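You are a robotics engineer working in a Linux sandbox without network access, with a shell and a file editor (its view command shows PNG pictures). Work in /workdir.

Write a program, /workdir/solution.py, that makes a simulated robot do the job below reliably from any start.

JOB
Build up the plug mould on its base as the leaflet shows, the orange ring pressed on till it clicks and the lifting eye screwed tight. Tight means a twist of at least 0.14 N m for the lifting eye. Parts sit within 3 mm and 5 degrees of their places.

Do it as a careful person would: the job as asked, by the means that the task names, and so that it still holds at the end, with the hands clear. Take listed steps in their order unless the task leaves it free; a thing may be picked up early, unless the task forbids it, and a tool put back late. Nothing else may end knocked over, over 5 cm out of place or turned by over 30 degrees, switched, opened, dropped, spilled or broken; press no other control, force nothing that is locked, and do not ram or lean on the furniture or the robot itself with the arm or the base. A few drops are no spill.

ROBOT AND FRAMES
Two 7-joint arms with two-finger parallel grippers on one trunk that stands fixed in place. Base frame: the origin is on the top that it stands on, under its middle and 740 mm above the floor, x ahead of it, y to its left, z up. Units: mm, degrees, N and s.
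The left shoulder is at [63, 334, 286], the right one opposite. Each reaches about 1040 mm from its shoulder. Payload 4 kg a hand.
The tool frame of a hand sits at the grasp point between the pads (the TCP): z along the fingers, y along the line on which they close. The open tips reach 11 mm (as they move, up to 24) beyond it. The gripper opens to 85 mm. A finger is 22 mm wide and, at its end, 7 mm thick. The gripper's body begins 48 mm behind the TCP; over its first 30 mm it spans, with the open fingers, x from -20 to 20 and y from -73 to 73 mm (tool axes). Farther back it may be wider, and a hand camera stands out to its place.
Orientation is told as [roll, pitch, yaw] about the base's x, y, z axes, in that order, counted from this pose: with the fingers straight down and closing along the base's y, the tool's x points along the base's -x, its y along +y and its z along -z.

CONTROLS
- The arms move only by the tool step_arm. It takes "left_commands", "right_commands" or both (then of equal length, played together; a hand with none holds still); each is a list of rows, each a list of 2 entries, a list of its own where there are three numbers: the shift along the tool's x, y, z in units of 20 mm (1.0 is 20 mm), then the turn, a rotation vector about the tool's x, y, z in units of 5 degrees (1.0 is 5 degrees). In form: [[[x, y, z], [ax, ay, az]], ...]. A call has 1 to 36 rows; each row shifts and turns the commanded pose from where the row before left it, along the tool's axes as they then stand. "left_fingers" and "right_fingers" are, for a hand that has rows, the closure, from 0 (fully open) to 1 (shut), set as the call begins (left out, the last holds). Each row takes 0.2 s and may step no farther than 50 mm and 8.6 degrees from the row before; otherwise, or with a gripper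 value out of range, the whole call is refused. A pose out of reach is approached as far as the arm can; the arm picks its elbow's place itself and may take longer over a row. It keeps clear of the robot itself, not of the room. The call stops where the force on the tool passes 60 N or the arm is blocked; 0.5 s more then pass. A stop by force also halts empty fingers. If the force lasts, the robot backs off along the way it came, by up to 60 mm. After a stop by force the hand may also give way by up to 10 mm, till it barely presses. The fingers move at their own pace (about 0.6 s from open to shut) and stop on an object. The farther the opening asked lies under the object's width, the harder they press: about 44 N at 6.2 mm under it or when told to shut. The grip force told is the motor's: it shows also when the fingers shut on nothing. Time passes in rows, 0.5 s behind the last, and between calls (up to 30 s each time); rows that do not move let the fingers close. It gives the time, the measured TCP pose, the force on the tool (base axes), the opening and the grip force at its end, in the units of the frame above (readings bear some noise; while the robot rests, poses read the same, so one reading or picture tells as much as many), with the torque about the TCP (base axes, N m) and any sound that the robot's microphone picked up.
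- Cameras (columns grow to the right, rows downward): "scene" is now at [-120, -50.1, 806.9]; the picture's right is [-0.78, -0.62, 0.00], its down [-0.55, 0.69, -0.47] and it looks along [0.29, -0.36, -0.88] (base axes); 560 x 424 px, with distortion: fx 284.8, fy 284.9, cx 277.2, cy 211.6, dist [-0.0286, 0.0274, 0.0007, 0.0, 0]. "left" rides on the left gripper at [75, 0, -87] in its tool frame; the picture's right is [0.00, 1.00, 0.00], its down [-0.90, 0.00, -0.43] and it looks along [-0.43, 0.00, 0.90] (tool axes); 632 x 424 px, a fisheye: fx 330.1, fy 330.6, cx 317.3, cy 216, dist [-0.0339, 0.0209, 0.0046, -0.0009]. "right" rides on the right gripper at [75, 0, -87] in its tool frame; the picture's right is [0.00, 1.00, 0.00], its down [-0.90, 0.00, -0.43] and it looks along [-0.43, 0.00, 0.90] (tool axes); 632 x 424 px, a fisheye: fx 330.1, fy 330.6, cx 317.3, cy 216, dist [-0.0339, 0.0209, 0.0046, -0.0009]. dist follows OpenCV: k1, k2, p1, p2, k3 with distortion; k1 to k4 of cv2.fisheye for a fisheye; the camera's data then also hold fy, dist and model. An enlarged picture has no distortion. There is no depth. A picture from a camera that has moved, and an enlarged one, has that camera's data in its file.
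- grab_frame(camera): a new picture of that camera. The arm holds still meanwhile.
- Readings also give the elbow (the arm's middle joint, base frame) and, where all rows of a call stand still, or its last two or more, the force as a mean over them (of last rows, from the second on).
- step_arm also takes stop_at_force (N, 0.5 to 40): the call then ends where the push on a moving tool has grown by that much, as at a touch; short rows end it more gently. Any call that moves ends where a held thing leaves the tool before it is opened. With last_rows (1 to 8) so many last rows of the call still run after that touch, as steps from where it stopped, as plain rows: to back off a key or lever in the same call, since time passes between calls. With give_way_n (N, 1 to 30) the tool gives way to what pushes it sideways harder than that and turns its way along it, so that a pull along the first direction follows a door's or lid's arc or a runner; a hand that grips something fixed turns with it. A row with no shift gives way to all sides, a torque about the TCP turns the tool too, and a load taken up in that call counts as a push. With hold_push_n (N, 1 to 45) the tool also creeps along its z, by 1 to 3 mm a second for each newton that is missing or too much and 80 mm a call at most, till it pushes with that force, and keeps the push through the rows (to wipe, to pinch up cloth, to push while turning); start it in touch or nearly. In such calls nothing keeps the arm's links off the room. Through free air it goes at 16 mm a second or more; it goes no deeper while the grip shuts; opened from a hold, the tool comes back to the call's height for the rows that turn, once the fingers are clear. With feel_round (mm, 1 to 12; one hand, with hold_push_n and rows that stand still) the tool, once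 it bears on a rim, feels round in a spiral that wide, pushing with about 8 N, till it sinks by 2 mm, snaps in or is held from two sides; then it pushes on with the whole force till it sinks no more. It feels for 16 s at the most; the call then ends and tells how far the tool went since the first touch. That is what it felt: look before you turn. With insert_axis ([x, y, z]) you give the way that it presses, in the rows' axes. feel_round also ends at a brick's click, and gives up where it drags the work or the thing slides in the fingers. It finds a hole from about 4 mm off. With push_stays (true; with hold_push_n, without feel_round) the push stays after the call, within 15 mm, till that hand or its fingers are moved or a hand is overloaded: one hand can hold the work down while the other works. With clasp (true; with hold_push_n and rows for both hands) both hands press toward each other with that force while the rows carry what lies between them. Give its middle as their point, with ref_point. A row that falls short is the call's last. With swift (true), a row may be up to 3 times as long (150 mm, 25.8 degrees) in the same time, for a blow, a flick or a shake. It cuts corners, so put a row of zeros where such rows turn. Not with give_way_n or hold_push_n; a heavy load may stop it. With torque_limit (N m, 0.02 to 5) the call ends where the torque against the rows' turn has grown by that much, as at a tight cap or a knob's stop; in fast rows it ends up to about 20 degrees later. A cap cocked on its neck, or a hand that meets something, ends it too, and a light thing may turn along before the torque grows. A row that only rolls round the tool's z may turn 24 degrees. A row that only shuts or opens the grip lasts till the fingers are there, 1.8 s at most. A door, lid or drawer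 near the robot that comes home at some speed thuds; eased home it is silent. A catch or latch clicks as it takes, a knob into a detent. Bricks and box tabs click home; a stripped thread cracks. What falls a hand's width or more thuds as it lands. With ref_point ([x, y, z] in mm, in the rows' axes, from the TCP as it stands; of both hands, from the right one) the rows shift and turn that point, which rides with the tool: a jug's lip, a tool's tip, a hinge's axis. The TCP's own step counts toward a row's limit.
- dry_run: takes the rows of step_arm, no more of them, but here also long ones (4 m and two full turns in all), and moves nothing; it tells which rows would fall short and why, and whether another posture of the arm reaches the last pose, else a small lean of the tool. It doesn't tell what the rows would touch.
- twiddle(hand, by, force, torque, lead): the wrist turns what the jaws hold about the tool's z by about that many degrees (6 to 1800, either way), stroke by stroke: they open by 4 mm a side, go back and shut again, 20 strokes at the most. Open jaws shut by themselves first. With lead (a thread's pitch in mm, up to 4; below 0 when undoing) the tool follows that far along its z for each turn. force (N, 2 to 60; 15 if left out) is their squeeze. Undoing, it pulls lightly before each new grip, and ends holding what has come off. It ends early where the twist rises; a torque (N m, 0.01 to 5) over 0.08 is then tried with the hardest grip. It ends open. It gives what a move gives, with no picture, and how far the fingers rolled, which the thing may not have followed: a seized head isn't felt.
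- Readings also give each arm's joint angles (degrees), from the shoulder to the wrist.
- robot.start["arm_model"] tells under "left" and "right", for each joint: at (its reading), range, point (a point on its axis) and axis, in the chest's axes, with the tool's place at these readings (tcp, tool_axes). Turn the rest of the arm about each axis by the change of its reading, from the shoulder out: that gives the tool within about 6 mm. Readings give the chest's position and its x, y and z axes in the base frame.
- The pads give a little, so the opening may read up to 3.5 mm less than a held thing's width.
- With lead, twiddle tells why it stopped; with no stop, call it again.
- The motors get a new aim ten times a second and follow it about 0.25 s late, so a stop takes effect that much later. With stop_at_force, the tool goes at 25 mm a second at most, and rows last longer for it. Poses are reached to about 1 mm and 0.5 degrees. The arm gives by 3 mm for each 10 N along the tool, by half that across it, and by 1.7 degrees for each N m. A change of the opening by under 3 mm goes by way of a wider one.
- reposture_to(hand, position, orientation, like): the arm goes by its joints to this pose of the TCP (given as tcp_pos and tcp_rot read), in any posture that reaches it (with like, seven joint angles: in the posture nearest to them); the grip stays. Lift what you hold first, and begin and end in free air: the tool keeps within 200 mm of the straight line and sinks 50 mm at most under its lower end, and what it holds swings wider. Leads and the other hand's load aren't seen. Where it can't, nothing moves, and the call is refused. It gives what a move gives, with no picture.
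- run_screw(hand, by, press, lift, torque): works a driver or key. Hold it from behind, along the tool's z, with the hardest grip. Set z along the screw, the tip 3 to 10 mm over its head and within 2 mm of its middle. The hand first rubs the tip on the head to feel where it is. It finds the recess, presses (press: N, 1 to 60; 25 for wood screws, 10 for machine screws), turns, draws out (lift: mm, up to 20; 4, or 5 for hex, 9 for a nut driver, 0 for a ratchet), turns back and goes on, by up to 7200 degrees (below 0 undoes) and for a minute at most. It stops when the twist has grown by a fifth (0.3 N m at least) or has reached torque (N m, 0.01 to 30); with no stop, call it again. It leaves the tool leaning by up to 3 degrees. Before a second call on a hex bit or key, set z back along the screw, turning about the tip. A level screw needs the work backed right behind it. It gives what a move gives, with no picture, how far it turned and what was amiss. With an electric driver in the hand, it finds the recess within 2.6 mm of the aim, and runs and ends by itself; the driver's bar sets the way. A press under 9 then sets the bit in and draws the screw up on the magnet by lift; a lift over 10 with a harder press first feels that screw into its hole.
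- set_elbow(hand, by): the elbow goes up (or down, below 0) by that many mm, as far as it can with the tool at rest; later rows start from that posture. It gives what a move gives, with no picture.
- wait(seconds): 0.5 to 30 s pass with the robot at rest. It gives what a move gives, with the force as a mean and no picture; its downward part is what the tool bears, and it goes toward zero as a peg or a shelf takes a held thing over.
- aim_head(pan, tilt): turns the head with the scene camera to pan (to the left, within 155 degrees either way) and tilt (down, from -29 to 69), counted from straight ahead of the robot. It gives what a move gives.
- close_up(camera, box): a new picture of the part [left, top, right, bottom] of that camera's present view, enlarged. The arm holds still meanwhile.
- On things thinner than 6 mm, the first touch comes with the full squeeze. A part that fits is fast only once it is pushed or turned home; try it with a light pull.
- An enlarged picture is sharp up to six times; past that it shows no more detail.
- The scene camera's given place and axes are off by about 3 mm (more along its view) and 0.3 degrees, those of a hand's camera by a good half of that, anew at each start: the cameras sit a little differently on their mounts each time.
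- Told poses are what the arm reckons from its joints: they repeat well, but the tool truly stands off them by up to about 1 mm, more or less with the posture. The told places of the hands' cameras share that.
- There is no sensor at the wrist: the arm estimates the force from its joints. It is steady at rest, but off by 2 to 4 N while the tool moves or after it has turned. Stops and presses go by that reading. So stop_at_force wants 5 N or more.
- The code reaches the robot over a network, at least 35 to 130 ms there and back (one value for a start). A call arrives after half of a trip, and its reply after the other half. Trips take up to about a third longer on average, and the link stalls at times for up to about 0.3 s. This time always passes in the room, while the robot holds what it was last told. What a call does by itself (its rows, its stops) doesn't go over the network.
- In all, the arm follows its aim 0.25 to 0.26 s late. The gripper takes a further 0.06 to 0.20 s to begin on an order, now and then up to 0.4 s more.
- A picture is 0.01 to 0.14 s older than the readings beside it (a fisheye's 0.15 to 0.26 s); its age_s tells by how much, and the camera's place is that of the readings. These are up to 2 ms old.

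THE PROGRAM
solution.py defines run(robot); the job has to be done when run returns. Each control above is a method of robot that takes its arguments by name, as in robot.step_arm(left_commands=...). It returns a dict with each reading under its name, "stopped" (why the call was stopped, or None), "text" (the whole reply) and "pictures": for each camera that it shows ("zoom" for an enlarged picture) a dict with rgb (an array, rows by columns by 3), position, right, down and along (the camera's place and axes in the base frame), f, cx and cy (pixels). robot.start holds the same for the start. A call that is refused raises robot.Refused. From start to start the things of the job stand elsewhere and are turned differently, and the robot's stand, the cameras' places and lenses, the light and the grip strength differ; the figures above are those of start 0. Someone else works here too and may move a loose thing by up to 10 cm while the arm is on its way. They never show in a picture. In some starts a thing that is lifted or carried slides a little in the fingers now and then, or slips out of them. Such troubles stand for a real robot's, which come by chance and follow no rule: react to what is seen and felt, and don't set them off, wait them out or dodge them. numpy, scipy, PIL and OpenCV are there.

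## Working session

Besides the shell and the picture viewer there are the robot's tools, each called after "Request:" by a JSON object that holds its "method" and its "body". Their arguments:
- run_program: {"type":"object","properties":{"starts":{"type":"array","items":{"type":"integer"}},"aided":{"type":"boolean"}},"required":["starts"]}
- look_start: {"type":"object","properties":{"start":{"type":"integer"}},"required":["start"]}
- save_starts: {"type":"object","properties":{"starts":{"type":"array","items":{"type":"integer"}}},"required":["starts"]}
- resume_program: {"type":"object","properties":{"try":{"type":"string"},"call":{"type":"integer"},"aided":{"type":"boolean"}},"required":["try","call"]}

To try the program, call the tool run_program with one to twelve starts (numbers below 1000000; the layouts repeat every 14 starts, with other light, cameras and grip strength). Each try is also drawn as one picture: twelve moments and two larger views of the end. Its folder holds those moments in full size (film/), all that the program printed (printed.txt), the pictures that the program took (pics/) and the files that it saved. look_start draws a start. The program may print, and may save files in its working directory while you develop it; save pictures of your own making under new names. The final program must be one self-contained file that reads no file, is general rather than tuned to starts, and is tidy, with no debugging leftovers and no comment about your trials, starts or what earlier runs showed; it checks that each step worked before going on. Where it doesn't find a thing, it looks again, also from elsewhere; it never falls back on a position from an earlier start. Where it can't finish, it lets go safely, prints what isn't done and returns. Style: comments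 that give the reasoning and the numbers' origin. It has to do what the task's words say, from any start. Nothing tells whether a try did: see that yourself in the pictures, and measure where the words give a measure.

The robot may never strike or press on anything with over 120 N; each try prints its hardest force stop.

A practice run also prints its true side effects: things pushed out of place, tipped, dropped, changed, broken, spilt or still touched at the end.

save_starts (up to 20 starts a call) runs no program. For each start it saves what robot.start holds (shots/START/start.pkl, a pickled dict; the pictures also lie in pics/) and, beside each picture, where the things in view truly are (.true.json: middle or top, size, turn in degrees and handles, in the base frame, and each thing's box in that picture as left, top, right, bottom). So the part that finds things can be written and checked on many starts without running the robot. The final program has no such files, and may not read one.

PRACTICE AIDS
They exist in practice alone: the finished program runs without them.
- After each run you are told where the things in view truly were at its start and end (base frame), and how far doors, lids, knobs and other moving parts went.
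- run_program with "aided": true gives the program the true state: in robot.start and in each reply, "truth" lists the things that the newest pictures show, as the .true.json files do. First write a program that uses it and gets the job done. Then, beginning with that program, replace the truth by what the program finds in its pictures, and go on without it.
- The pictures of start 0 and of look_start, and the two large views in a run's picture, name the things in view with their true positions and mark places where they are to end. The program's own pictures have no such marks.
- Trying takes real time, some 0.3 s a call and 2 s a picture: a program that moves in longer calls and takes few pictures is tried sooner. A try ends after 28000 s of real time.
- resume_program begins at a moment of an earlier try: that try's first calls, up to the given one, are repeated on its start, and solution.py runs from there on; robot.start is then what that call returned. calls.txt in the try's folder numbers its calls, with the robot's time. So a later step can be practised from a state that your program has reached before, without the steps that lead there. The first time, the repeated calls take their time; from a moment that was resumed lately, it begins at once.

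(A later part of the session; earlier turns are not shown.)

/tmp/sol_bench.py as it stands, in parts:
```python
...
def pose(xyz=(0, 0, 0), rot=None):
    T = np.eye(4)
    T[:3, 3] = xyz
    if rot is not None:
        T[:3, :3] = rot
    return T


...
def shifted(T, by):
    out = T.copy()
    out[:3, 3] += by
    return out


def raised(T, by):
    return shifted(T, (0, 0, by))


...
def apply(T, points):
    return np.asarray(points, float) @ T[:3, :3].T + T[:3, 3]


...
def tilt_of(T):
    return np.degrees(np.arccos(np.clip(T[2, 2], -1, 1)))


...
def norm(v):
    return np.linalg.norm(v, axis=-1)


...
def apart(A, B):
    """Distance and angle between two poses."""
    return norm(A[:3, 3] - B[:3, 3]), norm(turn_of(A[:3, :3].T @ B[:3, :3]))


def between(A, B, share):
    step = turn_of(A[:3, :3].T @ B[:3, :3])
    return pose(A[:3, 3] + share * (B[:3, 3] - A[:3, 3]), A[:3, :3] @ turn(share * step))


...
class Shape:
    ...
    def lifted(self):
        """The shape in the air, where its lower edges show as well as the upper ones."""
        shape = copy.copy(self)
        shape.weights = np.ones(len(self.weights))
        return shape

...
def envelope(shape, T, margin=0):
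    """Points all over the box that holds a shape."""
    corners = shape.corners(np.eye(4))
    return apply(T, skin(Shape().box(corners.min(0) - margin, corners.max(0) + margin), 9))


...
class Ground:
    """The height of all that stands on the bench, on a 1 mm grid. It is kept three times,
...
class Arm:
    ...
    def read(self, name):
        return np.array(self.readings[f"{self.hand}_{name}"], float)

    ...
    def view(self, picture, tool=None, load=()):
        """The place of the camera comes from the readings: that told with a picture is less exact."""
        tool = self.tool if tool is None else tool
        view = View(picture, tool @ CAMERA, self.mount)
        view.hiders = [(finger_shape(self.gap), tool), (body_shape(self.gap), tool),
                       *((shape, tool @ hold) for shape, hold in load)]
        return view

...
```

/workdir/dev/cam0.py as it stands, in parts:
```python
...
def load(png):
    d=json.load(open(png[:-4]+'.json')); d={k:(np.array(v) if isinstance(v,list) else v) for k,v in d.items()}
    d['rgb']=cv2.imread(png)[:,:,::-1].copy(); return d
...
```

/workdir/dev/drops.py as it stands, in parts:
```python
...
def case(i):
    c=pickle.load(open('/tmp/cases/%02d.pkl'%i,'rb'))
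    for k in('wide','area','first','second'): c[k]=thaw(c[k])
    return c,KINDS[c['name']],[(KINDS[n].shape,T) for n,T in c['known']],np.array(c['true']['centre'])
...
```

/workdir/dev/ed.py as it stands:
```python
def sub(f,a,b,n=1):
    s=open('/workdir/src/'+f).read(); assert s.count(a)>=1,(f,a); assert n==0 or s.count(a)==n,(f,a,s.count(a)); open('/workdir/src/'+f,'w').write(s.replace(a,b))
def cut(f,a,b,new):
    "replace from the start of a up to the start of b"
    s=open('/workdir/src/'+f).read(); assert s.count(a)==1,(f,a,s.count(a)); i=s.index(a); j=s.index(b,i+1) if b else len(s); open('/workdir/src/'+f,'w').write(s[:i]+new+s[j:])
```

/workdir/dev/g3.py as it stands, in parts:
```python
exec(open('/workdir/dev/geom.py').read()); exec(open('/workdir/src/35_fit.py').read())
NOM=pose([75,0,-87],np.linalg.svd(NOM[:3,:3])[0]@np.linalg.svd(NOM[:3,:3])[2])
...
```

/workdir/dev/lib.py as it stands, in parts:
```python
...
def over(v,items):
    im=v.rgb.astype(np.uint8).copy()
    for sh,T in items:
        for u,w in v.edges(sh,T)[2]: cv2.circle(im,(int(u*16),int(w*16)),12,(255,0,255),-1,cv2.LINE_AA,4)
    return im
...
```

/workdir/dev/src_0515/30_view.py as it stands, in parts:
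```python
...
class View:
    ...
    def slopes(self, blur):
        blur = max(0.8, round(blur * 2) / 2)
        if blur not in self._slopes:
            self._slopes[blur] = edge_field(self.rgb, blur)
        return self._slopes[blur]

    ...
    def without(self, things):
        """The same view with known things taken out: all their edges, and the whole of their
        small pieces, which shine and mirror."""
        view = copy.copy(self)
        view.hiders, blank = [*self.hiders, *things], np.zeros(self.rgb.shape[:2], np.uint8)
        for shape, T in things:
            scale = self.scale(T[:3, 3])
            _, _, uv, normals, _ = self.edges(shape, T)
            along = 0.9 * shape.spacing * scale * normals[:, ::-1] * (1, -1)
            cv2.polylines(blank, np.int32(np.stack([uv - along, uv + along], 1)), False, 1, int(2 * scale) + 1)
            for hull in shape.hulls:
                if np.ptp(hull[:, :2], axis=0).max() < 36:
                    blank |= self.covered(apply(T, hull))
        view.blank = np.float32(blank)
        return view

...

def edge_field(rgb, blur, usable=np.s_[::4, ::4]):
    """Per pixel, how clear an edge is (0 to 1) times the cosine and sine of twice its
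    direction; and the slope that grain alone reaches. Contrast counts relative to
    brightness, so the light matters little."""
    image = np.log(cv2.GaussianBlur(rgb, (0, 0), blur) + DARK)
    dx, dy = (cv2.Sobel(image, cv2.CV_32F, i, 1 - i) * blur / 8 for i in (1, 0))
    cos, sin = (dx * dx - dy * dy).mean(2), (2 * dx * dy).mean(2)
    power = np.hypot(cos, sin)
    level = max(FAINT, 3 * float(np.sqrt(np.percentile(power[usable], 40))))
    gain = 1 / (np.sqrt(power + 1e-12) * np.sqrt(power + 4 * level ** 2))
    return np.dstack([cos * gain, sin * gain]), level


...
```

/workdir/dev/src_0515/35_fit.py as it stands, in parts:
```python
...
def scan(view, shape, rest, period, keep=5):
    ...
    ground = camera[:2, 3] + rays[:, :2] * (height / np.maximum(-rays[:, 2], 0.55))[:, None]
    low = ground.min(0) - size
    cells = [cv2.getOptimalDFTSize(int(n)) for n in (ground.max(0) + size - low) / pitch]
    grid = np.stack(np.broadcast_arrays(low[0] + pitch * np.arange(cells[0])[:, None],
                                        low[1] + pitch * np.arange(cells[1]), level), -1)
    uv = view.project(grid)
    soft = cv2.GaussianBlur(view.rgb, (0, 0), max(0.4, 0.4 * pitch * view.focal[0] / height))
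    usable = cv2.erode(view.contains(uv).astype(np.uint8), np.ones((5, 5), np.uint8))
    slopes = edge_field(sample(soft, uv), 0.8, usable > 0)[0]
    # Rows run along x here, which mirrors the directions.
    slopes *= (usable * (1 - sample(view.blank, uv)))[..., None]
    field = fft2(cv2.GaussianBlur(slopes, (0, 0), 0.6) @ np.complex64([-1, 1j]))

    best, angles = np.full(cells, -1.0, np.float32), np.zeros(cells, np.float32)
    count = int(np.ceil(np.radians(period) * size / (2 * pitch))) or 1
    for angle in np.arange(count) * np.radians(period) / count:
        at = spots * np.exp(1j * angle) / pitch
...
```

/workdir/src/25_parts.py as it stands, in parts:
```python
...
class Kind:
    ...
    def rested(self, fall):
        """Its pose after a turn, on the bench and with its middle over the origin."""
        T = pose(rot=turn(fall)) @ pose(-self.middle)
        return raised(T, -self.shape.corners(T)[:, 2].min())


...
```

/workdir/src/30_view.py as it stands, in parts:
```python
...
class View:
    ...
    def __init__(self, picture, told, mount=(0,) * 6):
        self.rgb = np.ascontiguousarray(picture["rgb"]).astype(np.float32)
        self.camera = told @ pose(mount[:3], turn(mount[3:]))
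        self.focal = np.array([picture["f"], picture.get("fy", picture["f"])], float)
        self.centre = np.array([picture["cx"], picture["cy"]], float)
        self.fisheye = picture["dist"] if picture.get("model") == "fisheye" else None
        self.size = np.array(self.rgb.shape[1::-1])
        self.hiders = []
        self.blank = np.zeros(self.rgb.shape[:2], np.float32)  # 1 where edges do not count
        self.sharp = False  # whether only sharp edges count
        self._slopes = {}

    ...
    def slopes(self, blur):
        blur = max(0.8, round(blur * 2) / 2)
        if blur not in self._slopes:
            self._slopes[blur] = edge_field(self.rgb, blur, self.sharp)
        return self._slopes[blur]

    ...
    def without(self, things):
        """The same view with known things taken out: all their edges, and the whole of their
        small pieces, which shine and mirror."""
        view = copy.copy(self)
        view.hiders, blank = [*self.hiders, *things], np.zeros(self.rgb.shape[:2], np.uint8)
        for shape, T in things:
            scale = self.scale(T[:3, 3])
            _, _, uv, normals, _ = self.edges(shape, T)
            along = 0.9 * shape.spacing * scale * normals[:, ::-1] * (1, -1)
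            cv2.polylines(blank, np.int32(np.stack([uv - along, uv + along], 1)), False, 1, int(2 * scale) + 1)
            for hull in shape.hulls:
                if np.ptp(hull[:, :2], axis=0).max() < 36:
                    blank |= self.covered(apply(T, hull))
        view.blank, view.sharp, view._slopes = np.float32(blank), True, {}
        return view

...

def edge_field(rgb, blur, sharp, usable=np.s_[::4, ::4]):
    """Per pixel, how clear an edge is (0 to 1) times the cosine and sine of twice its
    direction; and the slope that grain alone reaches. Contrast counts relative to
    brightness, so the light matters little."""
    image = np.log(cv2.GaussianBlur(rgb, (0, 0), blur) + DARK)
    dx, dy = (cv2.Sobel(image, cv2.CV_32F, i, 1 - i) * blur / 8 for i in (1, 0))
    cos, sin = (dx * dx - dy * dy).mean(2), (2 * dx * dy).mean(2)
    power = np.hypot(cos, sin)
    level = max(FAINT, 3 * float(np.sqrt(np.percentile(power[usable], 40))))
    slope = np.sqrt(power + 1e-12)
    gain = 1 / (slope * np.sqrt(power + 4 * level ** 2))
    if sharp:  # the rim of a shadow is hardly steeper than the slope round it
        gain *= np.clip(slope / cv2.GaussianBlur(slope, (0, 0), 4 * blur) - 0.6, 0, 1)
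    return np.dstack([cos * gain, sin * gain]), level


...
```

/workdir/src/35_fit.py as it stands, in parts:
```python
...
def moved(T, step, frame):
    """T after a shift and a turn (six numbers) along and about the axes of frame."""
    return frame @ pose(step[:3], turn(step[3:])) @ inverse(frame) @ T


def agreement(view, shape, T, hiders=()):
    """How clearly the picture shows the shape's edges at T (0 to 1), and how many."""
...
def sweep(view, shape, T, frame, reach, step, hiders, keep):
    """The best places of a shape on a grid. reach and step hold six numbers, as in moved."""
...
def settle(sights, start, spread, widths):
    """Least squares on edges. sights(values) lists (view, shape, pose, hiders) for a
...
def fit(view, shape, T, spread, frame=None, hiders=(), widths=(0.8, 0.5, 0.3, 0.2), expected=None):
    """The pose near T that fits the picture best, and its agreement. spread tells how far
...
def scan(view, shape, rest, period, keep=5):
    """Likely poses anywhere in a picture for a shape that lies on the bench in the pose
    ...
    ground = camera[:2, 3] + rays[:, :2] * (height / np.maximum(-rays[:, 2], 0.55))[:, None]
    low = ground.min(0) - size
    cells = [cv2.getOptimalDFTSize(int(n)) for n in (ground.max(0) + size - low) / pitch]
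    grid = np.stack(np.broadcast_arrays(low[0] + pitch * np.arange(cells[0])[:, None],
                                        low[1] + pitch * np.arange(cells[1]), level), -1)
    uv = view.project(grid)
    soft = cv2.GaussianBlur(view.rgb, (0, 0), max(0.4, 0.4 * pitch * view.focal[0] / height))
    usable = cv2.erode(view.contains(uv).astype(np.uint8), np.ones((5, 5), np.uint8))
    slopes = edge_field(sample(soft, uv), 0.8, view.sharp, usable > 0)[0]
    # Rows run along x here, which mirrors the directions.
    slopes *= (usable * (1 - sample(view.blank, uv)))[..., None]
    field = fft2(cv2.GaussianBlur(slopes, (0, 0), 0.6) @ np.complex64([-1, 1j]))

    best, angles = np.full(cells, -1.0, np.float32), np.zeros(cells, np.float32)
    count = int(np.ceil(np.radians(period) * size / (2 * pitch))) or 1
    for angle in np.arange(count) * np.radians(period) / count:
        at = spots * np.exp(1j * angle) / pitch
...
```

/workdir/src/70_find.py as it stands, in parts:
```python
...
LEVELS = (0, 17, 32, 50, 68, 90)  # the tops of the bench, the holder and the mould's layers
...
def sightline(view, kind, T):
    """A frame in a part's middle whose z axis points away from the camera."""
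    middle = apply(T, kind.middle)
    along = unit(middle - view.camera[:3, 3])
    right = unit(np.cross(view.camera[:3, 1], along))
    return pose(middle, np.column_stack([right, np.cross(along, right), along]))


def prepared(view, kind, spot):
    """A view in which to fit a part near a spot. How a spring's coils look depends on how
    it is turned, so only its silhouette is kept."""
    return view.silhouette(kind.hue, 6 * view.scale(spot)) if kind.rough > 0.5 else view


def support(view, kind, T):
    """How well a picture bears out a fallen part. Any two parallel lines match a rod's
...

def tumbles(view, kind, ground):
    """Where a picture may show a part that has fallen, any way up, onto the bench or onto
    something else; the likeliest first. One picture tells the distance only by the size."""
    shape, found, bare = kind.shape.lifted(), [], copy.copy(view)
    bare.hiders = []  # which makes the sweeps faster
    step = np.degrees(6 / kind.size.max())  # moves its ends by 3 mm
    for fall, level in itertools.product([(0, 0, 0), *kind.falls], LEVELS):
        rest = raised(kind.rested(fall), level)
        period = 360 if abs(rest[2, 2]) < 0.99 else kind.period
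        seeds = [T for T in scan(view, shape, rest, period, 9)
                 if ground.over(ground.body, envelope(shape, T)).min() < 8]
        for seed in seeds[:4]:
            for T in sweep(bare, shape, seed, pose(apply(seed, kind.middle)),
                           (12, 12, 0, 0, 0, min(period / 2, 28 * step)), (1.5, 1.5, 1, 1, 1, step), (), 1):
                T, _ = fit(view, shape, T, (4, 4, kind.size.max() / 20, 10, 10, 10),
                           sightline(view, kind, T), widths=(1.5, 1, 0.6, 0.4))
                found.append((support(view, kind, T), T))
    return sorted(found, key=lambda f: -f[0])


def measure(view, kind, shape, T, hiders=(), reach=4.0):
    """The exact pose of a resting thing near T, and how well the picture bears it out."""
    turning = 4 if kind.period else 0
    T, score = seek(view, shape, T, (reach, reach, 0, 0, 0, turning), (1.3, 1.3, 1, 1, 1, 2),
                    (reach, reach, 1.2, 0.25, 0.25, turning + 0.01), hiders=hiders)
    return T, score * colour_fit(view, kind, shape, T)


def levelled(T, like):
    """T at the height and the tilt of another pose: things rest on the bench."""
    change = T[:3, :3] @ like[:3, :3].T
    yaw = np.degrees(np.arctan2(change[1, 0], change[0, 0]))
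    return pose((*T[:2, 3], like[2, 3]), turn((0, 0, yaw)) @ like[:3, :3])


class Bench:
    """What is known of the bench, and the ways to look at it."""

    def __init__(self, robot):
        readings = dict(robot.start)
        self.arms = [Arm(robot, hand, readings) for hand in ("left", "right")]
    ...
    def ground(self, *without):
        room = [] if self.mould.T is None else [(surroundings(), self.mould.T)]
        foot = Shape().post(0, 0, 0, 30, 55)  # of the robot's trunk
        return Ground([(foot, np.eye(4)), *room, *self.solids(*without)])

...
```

View /workdir/pics/sheet.png

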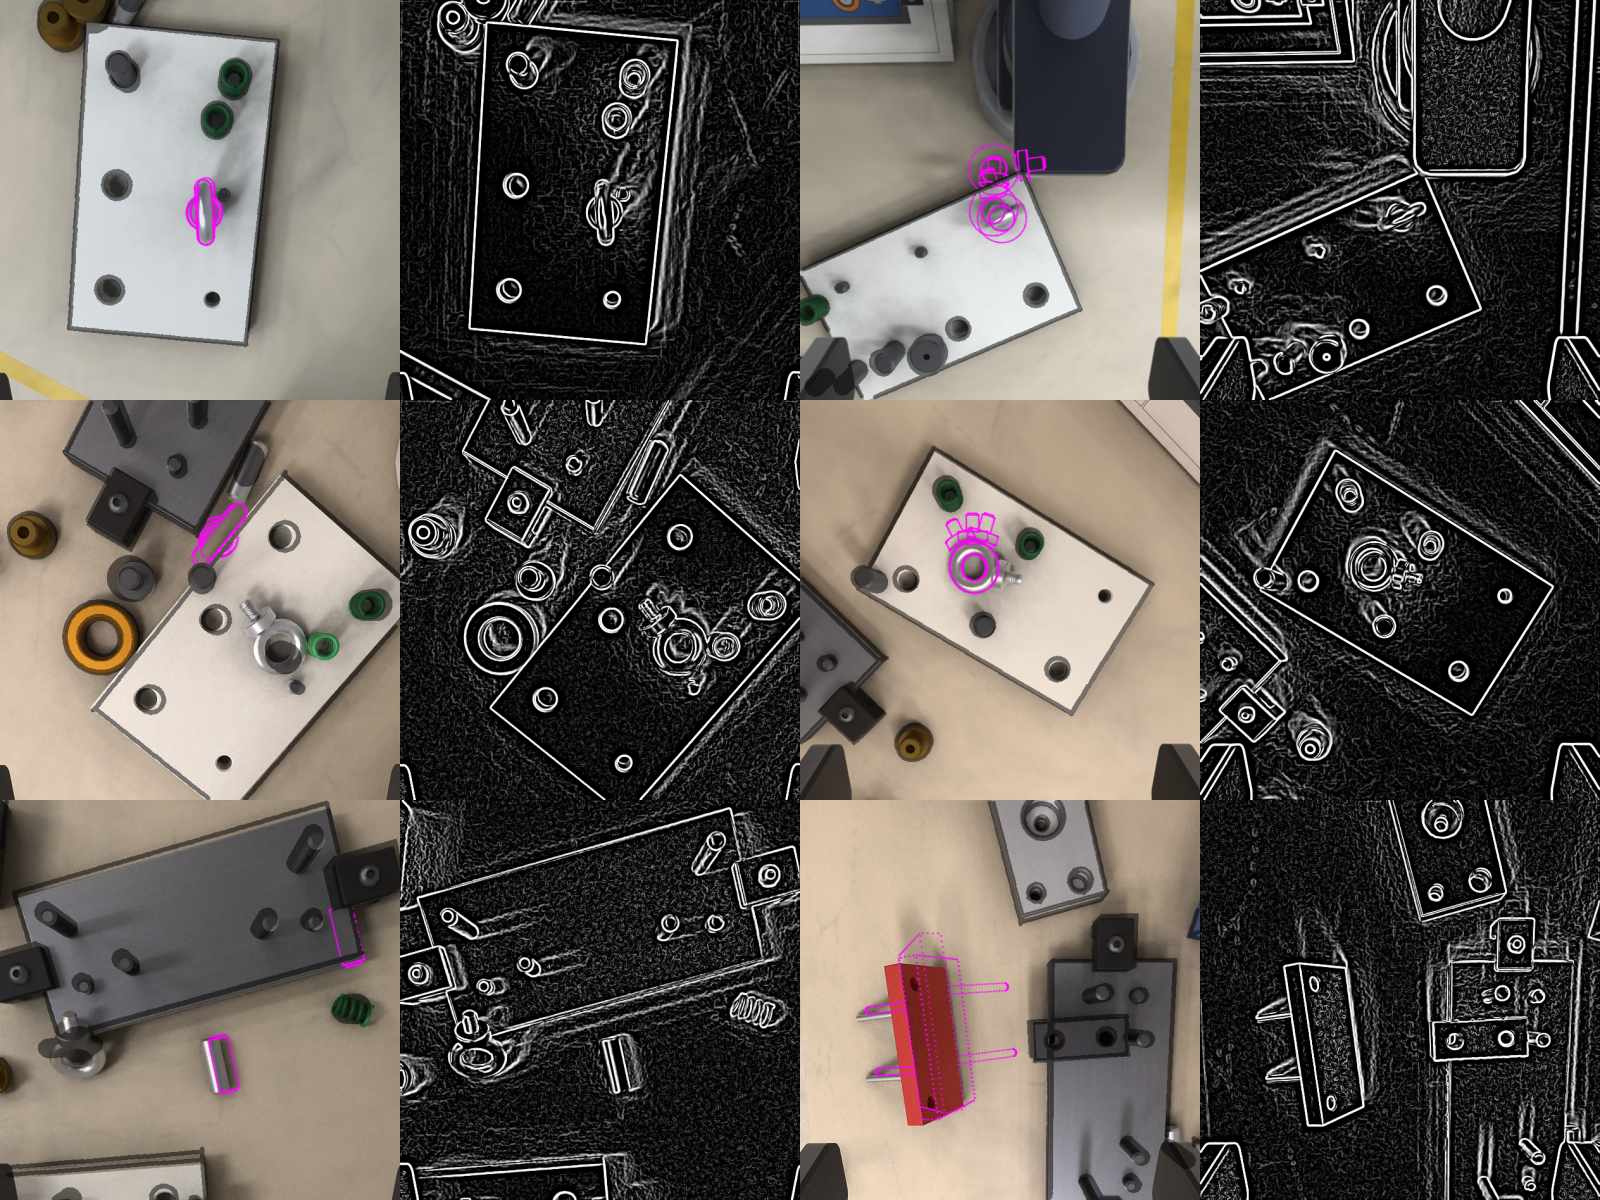

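```bash
cd /workdir; cat > /tmp/e.py <<'EOF'
exec(open('/workdir/dev/ed.py').read())
sub('30_view.py','''        self.sharp = False  # whether only sharp edges count
''','')
sub('30_view.py','edge_field(self.rgb, blur, self.sharp)','edge_field(self.rgb, blur)')
sub('30_view.py','def edge_field(rgb, blur, sharp, usable','def edge_field(rgb, blur, usable')
cut('30_view.py','    slope = np.sqrt(power + 1e-12)','    return np.dstack([cos','''    gain = 1 / (np.sqrt(power + 1e-12) * np.sqrt(power + 4 * level ** 2))
''')
sub('30_view.py','view.blank, view.sharp, view._slopes = np.float32(blank), True, {}','view.blank = np.float32(blank)')
sub('35_fit.py','0.8, view.sharp, usable > 0)','0.8, usable > 0)')
cut('70_find.py','def tumbles','def measure','''def tumbles(view, kind, ground):
    """Where a picture may show a part that has fallen, any way up, onto the bench or onto
    something else; the likeliest first. One picture tells the distance only by the size."""
    shape, found, bare = kind.shape.lifted(), [], copy.copy(view)
    bare.hiders = []  # which makes the sweeps faster
    size = kind.size.max()
    step = max(1.5, size / 50)
    angle = np.degrees(4 * step / size)
    for fall, level in itertools.product([(0, 0, 0), *kind.falls], LEVELS):
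        rest = raised(kind.rested(fall), level)
        period = 360 if abs(rest[2, 2]) < 0.99 else kind.period
        seeds = [T for T in scan(view, shape, rest, period, 9)
                 if ground.over(ground.body, envelope(shape, T)).min() < 8]
        for seed in seeds[:3]:
            for T in sweep(bare, shape, seed, pose(apply(seed, kind.middle)),
                           (11 * step, 11 * step, 0, 0, 0, period / 2), (step, step, 1, 1, 1, angle), (), 2):
                T, _ = fit(view, shape, T, (4, 4, size / 20, 10, 10, 10),
                           sightline(view, kind, T), widths=(step, 1, 0.6, 0.4))
                found.append((support(view, kind, T), T))
    return sorted(found, key=lambda f: -f[0])


def crossed(first, second, kind, T):
    """Fits a part that the first picture shows at T to both pictures, and scores it. The
    two cameras' places agree to about 1 mm. Of two ways up that both fit, the one that
    accounts for more edges is the likelier."""
    shape, frame = kind.shape.lifted(), sightline(first, kind, T)
    found = []
    for seed in [T, *sweep(second, shape, T, frame, (1.5, 1.5, 24, 0, 0, 0), (1.5,) * 6, (), 2)]:
        def sights(values):
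            T = moved(seed, values[:6], sightline(first, kind, seed))
            return [(first, shape, T, ()), (second, shape, shifted(T, values[6:]), ())]

        fits = sights(settle(sights, np.zeros(9), (4, 4, 4, 15, 15, 15, 0.7, 0.7, 0.7), (1.5, 1, 0.6, 0.4, 0.3)))
        score = np.sqrt(np.prod([max(support(view, kind, T), 0) for view, _, T, _ in fits]))
        edges = sum(agreement(view, shape, T)[1] for view, _, T, _ in fits)
        found.append((score * edges ** 0.25, score, between(fits[0][2], fits[1][2], 0.5)))
    return max(found, key=lambda f: f[0])


''')
EOF
python3 /tmp/e.py; python3 build.py
cat > dev/t_cross.py <<'EOF'
exec(open('/workdir/dev/drops.py').read())
import time
from multiprocessing import Pool
cv2.setNumThreads(1)
def one(i):
    c,kind,hid,mid=case(i); t=time.time(); a,b=(prepared(c[k].without(hid),kind,mid) for k in('first','second'))
    fn='/tmp/cases/G%02d.f'%i
    if os.path.exists(fn): F=pickle.load(open(fn,'rb'))
    else: F=tumbles(a,kind,Ground(hid)); pickle.dump(F,open(fn,'wb'))
    t1=time.time()-t
    D=[]
    for s,T in F:
        if all(apart(T,U)[0]>3 or norm(T[:3,2]-U[:3,2])>0.3 or (kind.period and apart(T,U)[1]>20) for U in D): D.append(T)
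    R=sorted((crossed(a,b,kind,T) for T in D[:6]),key=lambda r:-r[0])
    print(i,c['name'],'t%d'%c['true']['tilt'],'z%.0f'%mid[2],'first %.2f'%(F[0][0] if F else 0),'|',*['%.2f t%.0f %s;'%(s,tilt_of(T),np.round(apply(T,kind.middle)-mid).astype(int)) for _,s,T in R[:1]],'%.0f %.0fs'%(t1,time.time()-t-t1),flush=True)
    pickle.dump(R,open('/tmp/cases/R%02d.f'%i,'wb'))
if __name__=='__main__':
    I=[int(a) for a in sys.argv[1:]] or range(N)
    with Pool(2) as p: R=p.map(one,I,1)
EOF
(ulimit -v 1800000; timeout 1500 python3 dev/t_cross.py > /tmp/cross_out.txt 2>&1 &); sleep 240; sort -n /tmp/cross_out.txt
```

```text
2145 lines
0 lifting eye t101 z8 first 0.65 | 0.68 t102 [ 0  0 -1]; 12 6s
1 guide pillar t0 z35 first 0.70 | 0.78 t2 [-1  0 -2]; 6 4s
2 return spring t90 z25 first 0.69 | 0.87 t92 [-1 -1 -7]; 4 3s
3 spacer block t90 z12 first 0.96 | 0.93 t91 [ 0  0 -1]; 13 5s
4 core insert t0 z11 first 0.90 | 0.85 t0 [0 0 1]; 12 5s
5 guide pillar t90 z6 first 0.71 | 0.66 t89 [-1  0  0]; 7 5s
6 return spring t0 z29 first 0.81 | 0.75 t1 [0 0 0]; 4 3s
7 core insert t108 z10 first 0.77 | 0.78 t108 [ 1  0 -1]; 4 5s
8 sprue bush t0 z35 first 0.84 | 0.85 t0 [ 0  0 -1]; 13 5s
9 core plate t24 z40 first 0.72 | 0.74 t24 [1 1 0]; 33 8s
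10 guide pillar t90 z6 first 0.63 | 0.73 t91 [0 0 1]; 6 4s
11 return spring t0 z29 first 0.99 | 0.82 t1 [ 0  0 -3]; 4 3s
12 core insert t0 z11 first 0.91 | 0.89 t0 [0 0 0]; 9 5s
13 locating ring t180 z6 first 0.93 | 0.94 t0 [0 0 0]; 5 6s
14 sprue bush t180 z17 first 0.81 | 0.82 t180 [ 1  0 -3]; 7 5s
15 core insert t180 z11 first 0.88 | 0.86 t179 [0 0 1]; 9 4s
16 lifting eye t0 z44 first 0.31 | 0.15 t97 [-14 -18 -15]; 17 6s
17 spacer block t0 z17 first 0.91 | 0.92 t1 [-1  0  1]; 16 5s
18 guide pillar t0 z35 first 0.88 | 0.85 t1 [ 1 -1  0]; 7 5s
19 return spring t0 z27 first 0.99 | 0.87 t2 [0 0 0]; 2 3s
20 cavity plate t0 z11 first 0.87 | 0.92 t0 [ 0 -1  1]; 17 6s
21 core plate t0 z9 first 0.87 | 0.78 t0 [ 0 -1  1]; 23 8s
22 spacer block t0 z17 first 0.82 | 0.76 t7 [2 0 1]; 15 6s
23 guide pillar t0 z35 first 0.81 | 0.70 t0 [0 0 0]; 6 4s
24 core insert t0 z27 first 0.87 | 0.79 t0 [0 0 1]; 12 5s
25 guide pillar t90 z22 first 0.59 | 0.61 t89 [0 0 0]; 10 5s
26 return spring t0 z27 first 0.77 | 0.78 t0 [ 0  0 -1]; 3 3s
27 lifting eye t101 z8 first 0.77 | 0.77 t103 [1 1 0]; 18 7s
28 sprue bush t0 z35 first 0.88 | 0.84 t0 [ 0  0 -1]; 9 6s
29 locating ring t0 z6 first 0.92 | 0.94 t1 [-1 -1  0]; 6 5s
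30 return spring t90 z25 first 0.87 | 0.89 t90 [-1  1 -6]; 4 3s
32 return spring t90 z7 first 0.77 | 0.82 t88 [ 2  0 -3]; 2 2s
```

```bash
cd /workdir; sort -n /tmp/cross_out.txt | tail -n +33 | cut -d'|' -f1,2 | sed 's/first //'; grep -h "heard" runs/025_*/log.txt | sed 's/.*heard/heard/' | cut -c1-60 | sort | uniq -c; grep -h -A1 "^ *lifting eye\|eye" runs/025_start14/*.txt | grep -v "^#" | head
```

```text
32 return spring t90 z7 0.77 | 0.82 t88 [ 2  0 -3]; 2 2s
33 return spring t0 z29 0.99 | 0.75 t1 [ 0  1 -2]; 3 3s
34 sprue bush t0 z35 0.90 | 0.88 t0 [ 0  0 -1]; 9 5s
35 core insert t0 z11 0.93 | 0.87 t0 [0 0 0]; 8 5s
36 lifting eye t131 z18 0.48 | 0.60 t132 [ 0  0 -1]; 15 6s
37 guide pillar t90 z6 0.69 | 0.50 t90 [ 3 -5  0]; 7 5s
38 locating ring t0 z6 0.95 | 0.95 t1 [ 1 -1  0]; 6 6s
39 core insert t108 z10 0.81 | 0.78 t108 [ 0 -1  1]; 11 5s
40 guide pillar t90 z6 0.65 | 0.68 t90 [0 0 1]; 7 4s
41 spacer block t0 z51 0.84 | 0.89 t0 [0 1 1]; 20 5s
42 cavity plate t5 z18 0.89 | 0.88 t5 [0 0 0]; 22 7s
43 ejector plate t0 z32 0.85 | 0.89 t0 [1 0 0]; 32 5s
44 sprue bush t180 z17 0.87 | 0.82 t180 [ 1  0 -2]; 12 6s
45 guide pillar t0 z35 0.81 | 0.77 t1 [ 0 -1  1]; 7 3s
46 core insert t0 z11 0.87 | 0.86 t0 [0 0 0]; 8 5s
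47 guide pillar t90 z6 0.81 | 0.78 t90 [0 0 2]; 6 4s
48 locating ring t0 z6 0.96 | 0.95 t0 [0 0 1]; 11 6s
49 return spring t0 z29 0.79 | 0.69 t1 [-1 -1 -1]; 4 3s
50 lifting eye t101 z26 0.37 | 0.42 t98 [-5 -5 -3]; 18 5s
51 return spring t0 z29 0.78 | 0.77 t2 [ 0  0 -1]; 5 3s
      7 heard: snap
--
--
--
--
--
--
--
--
--
--
```

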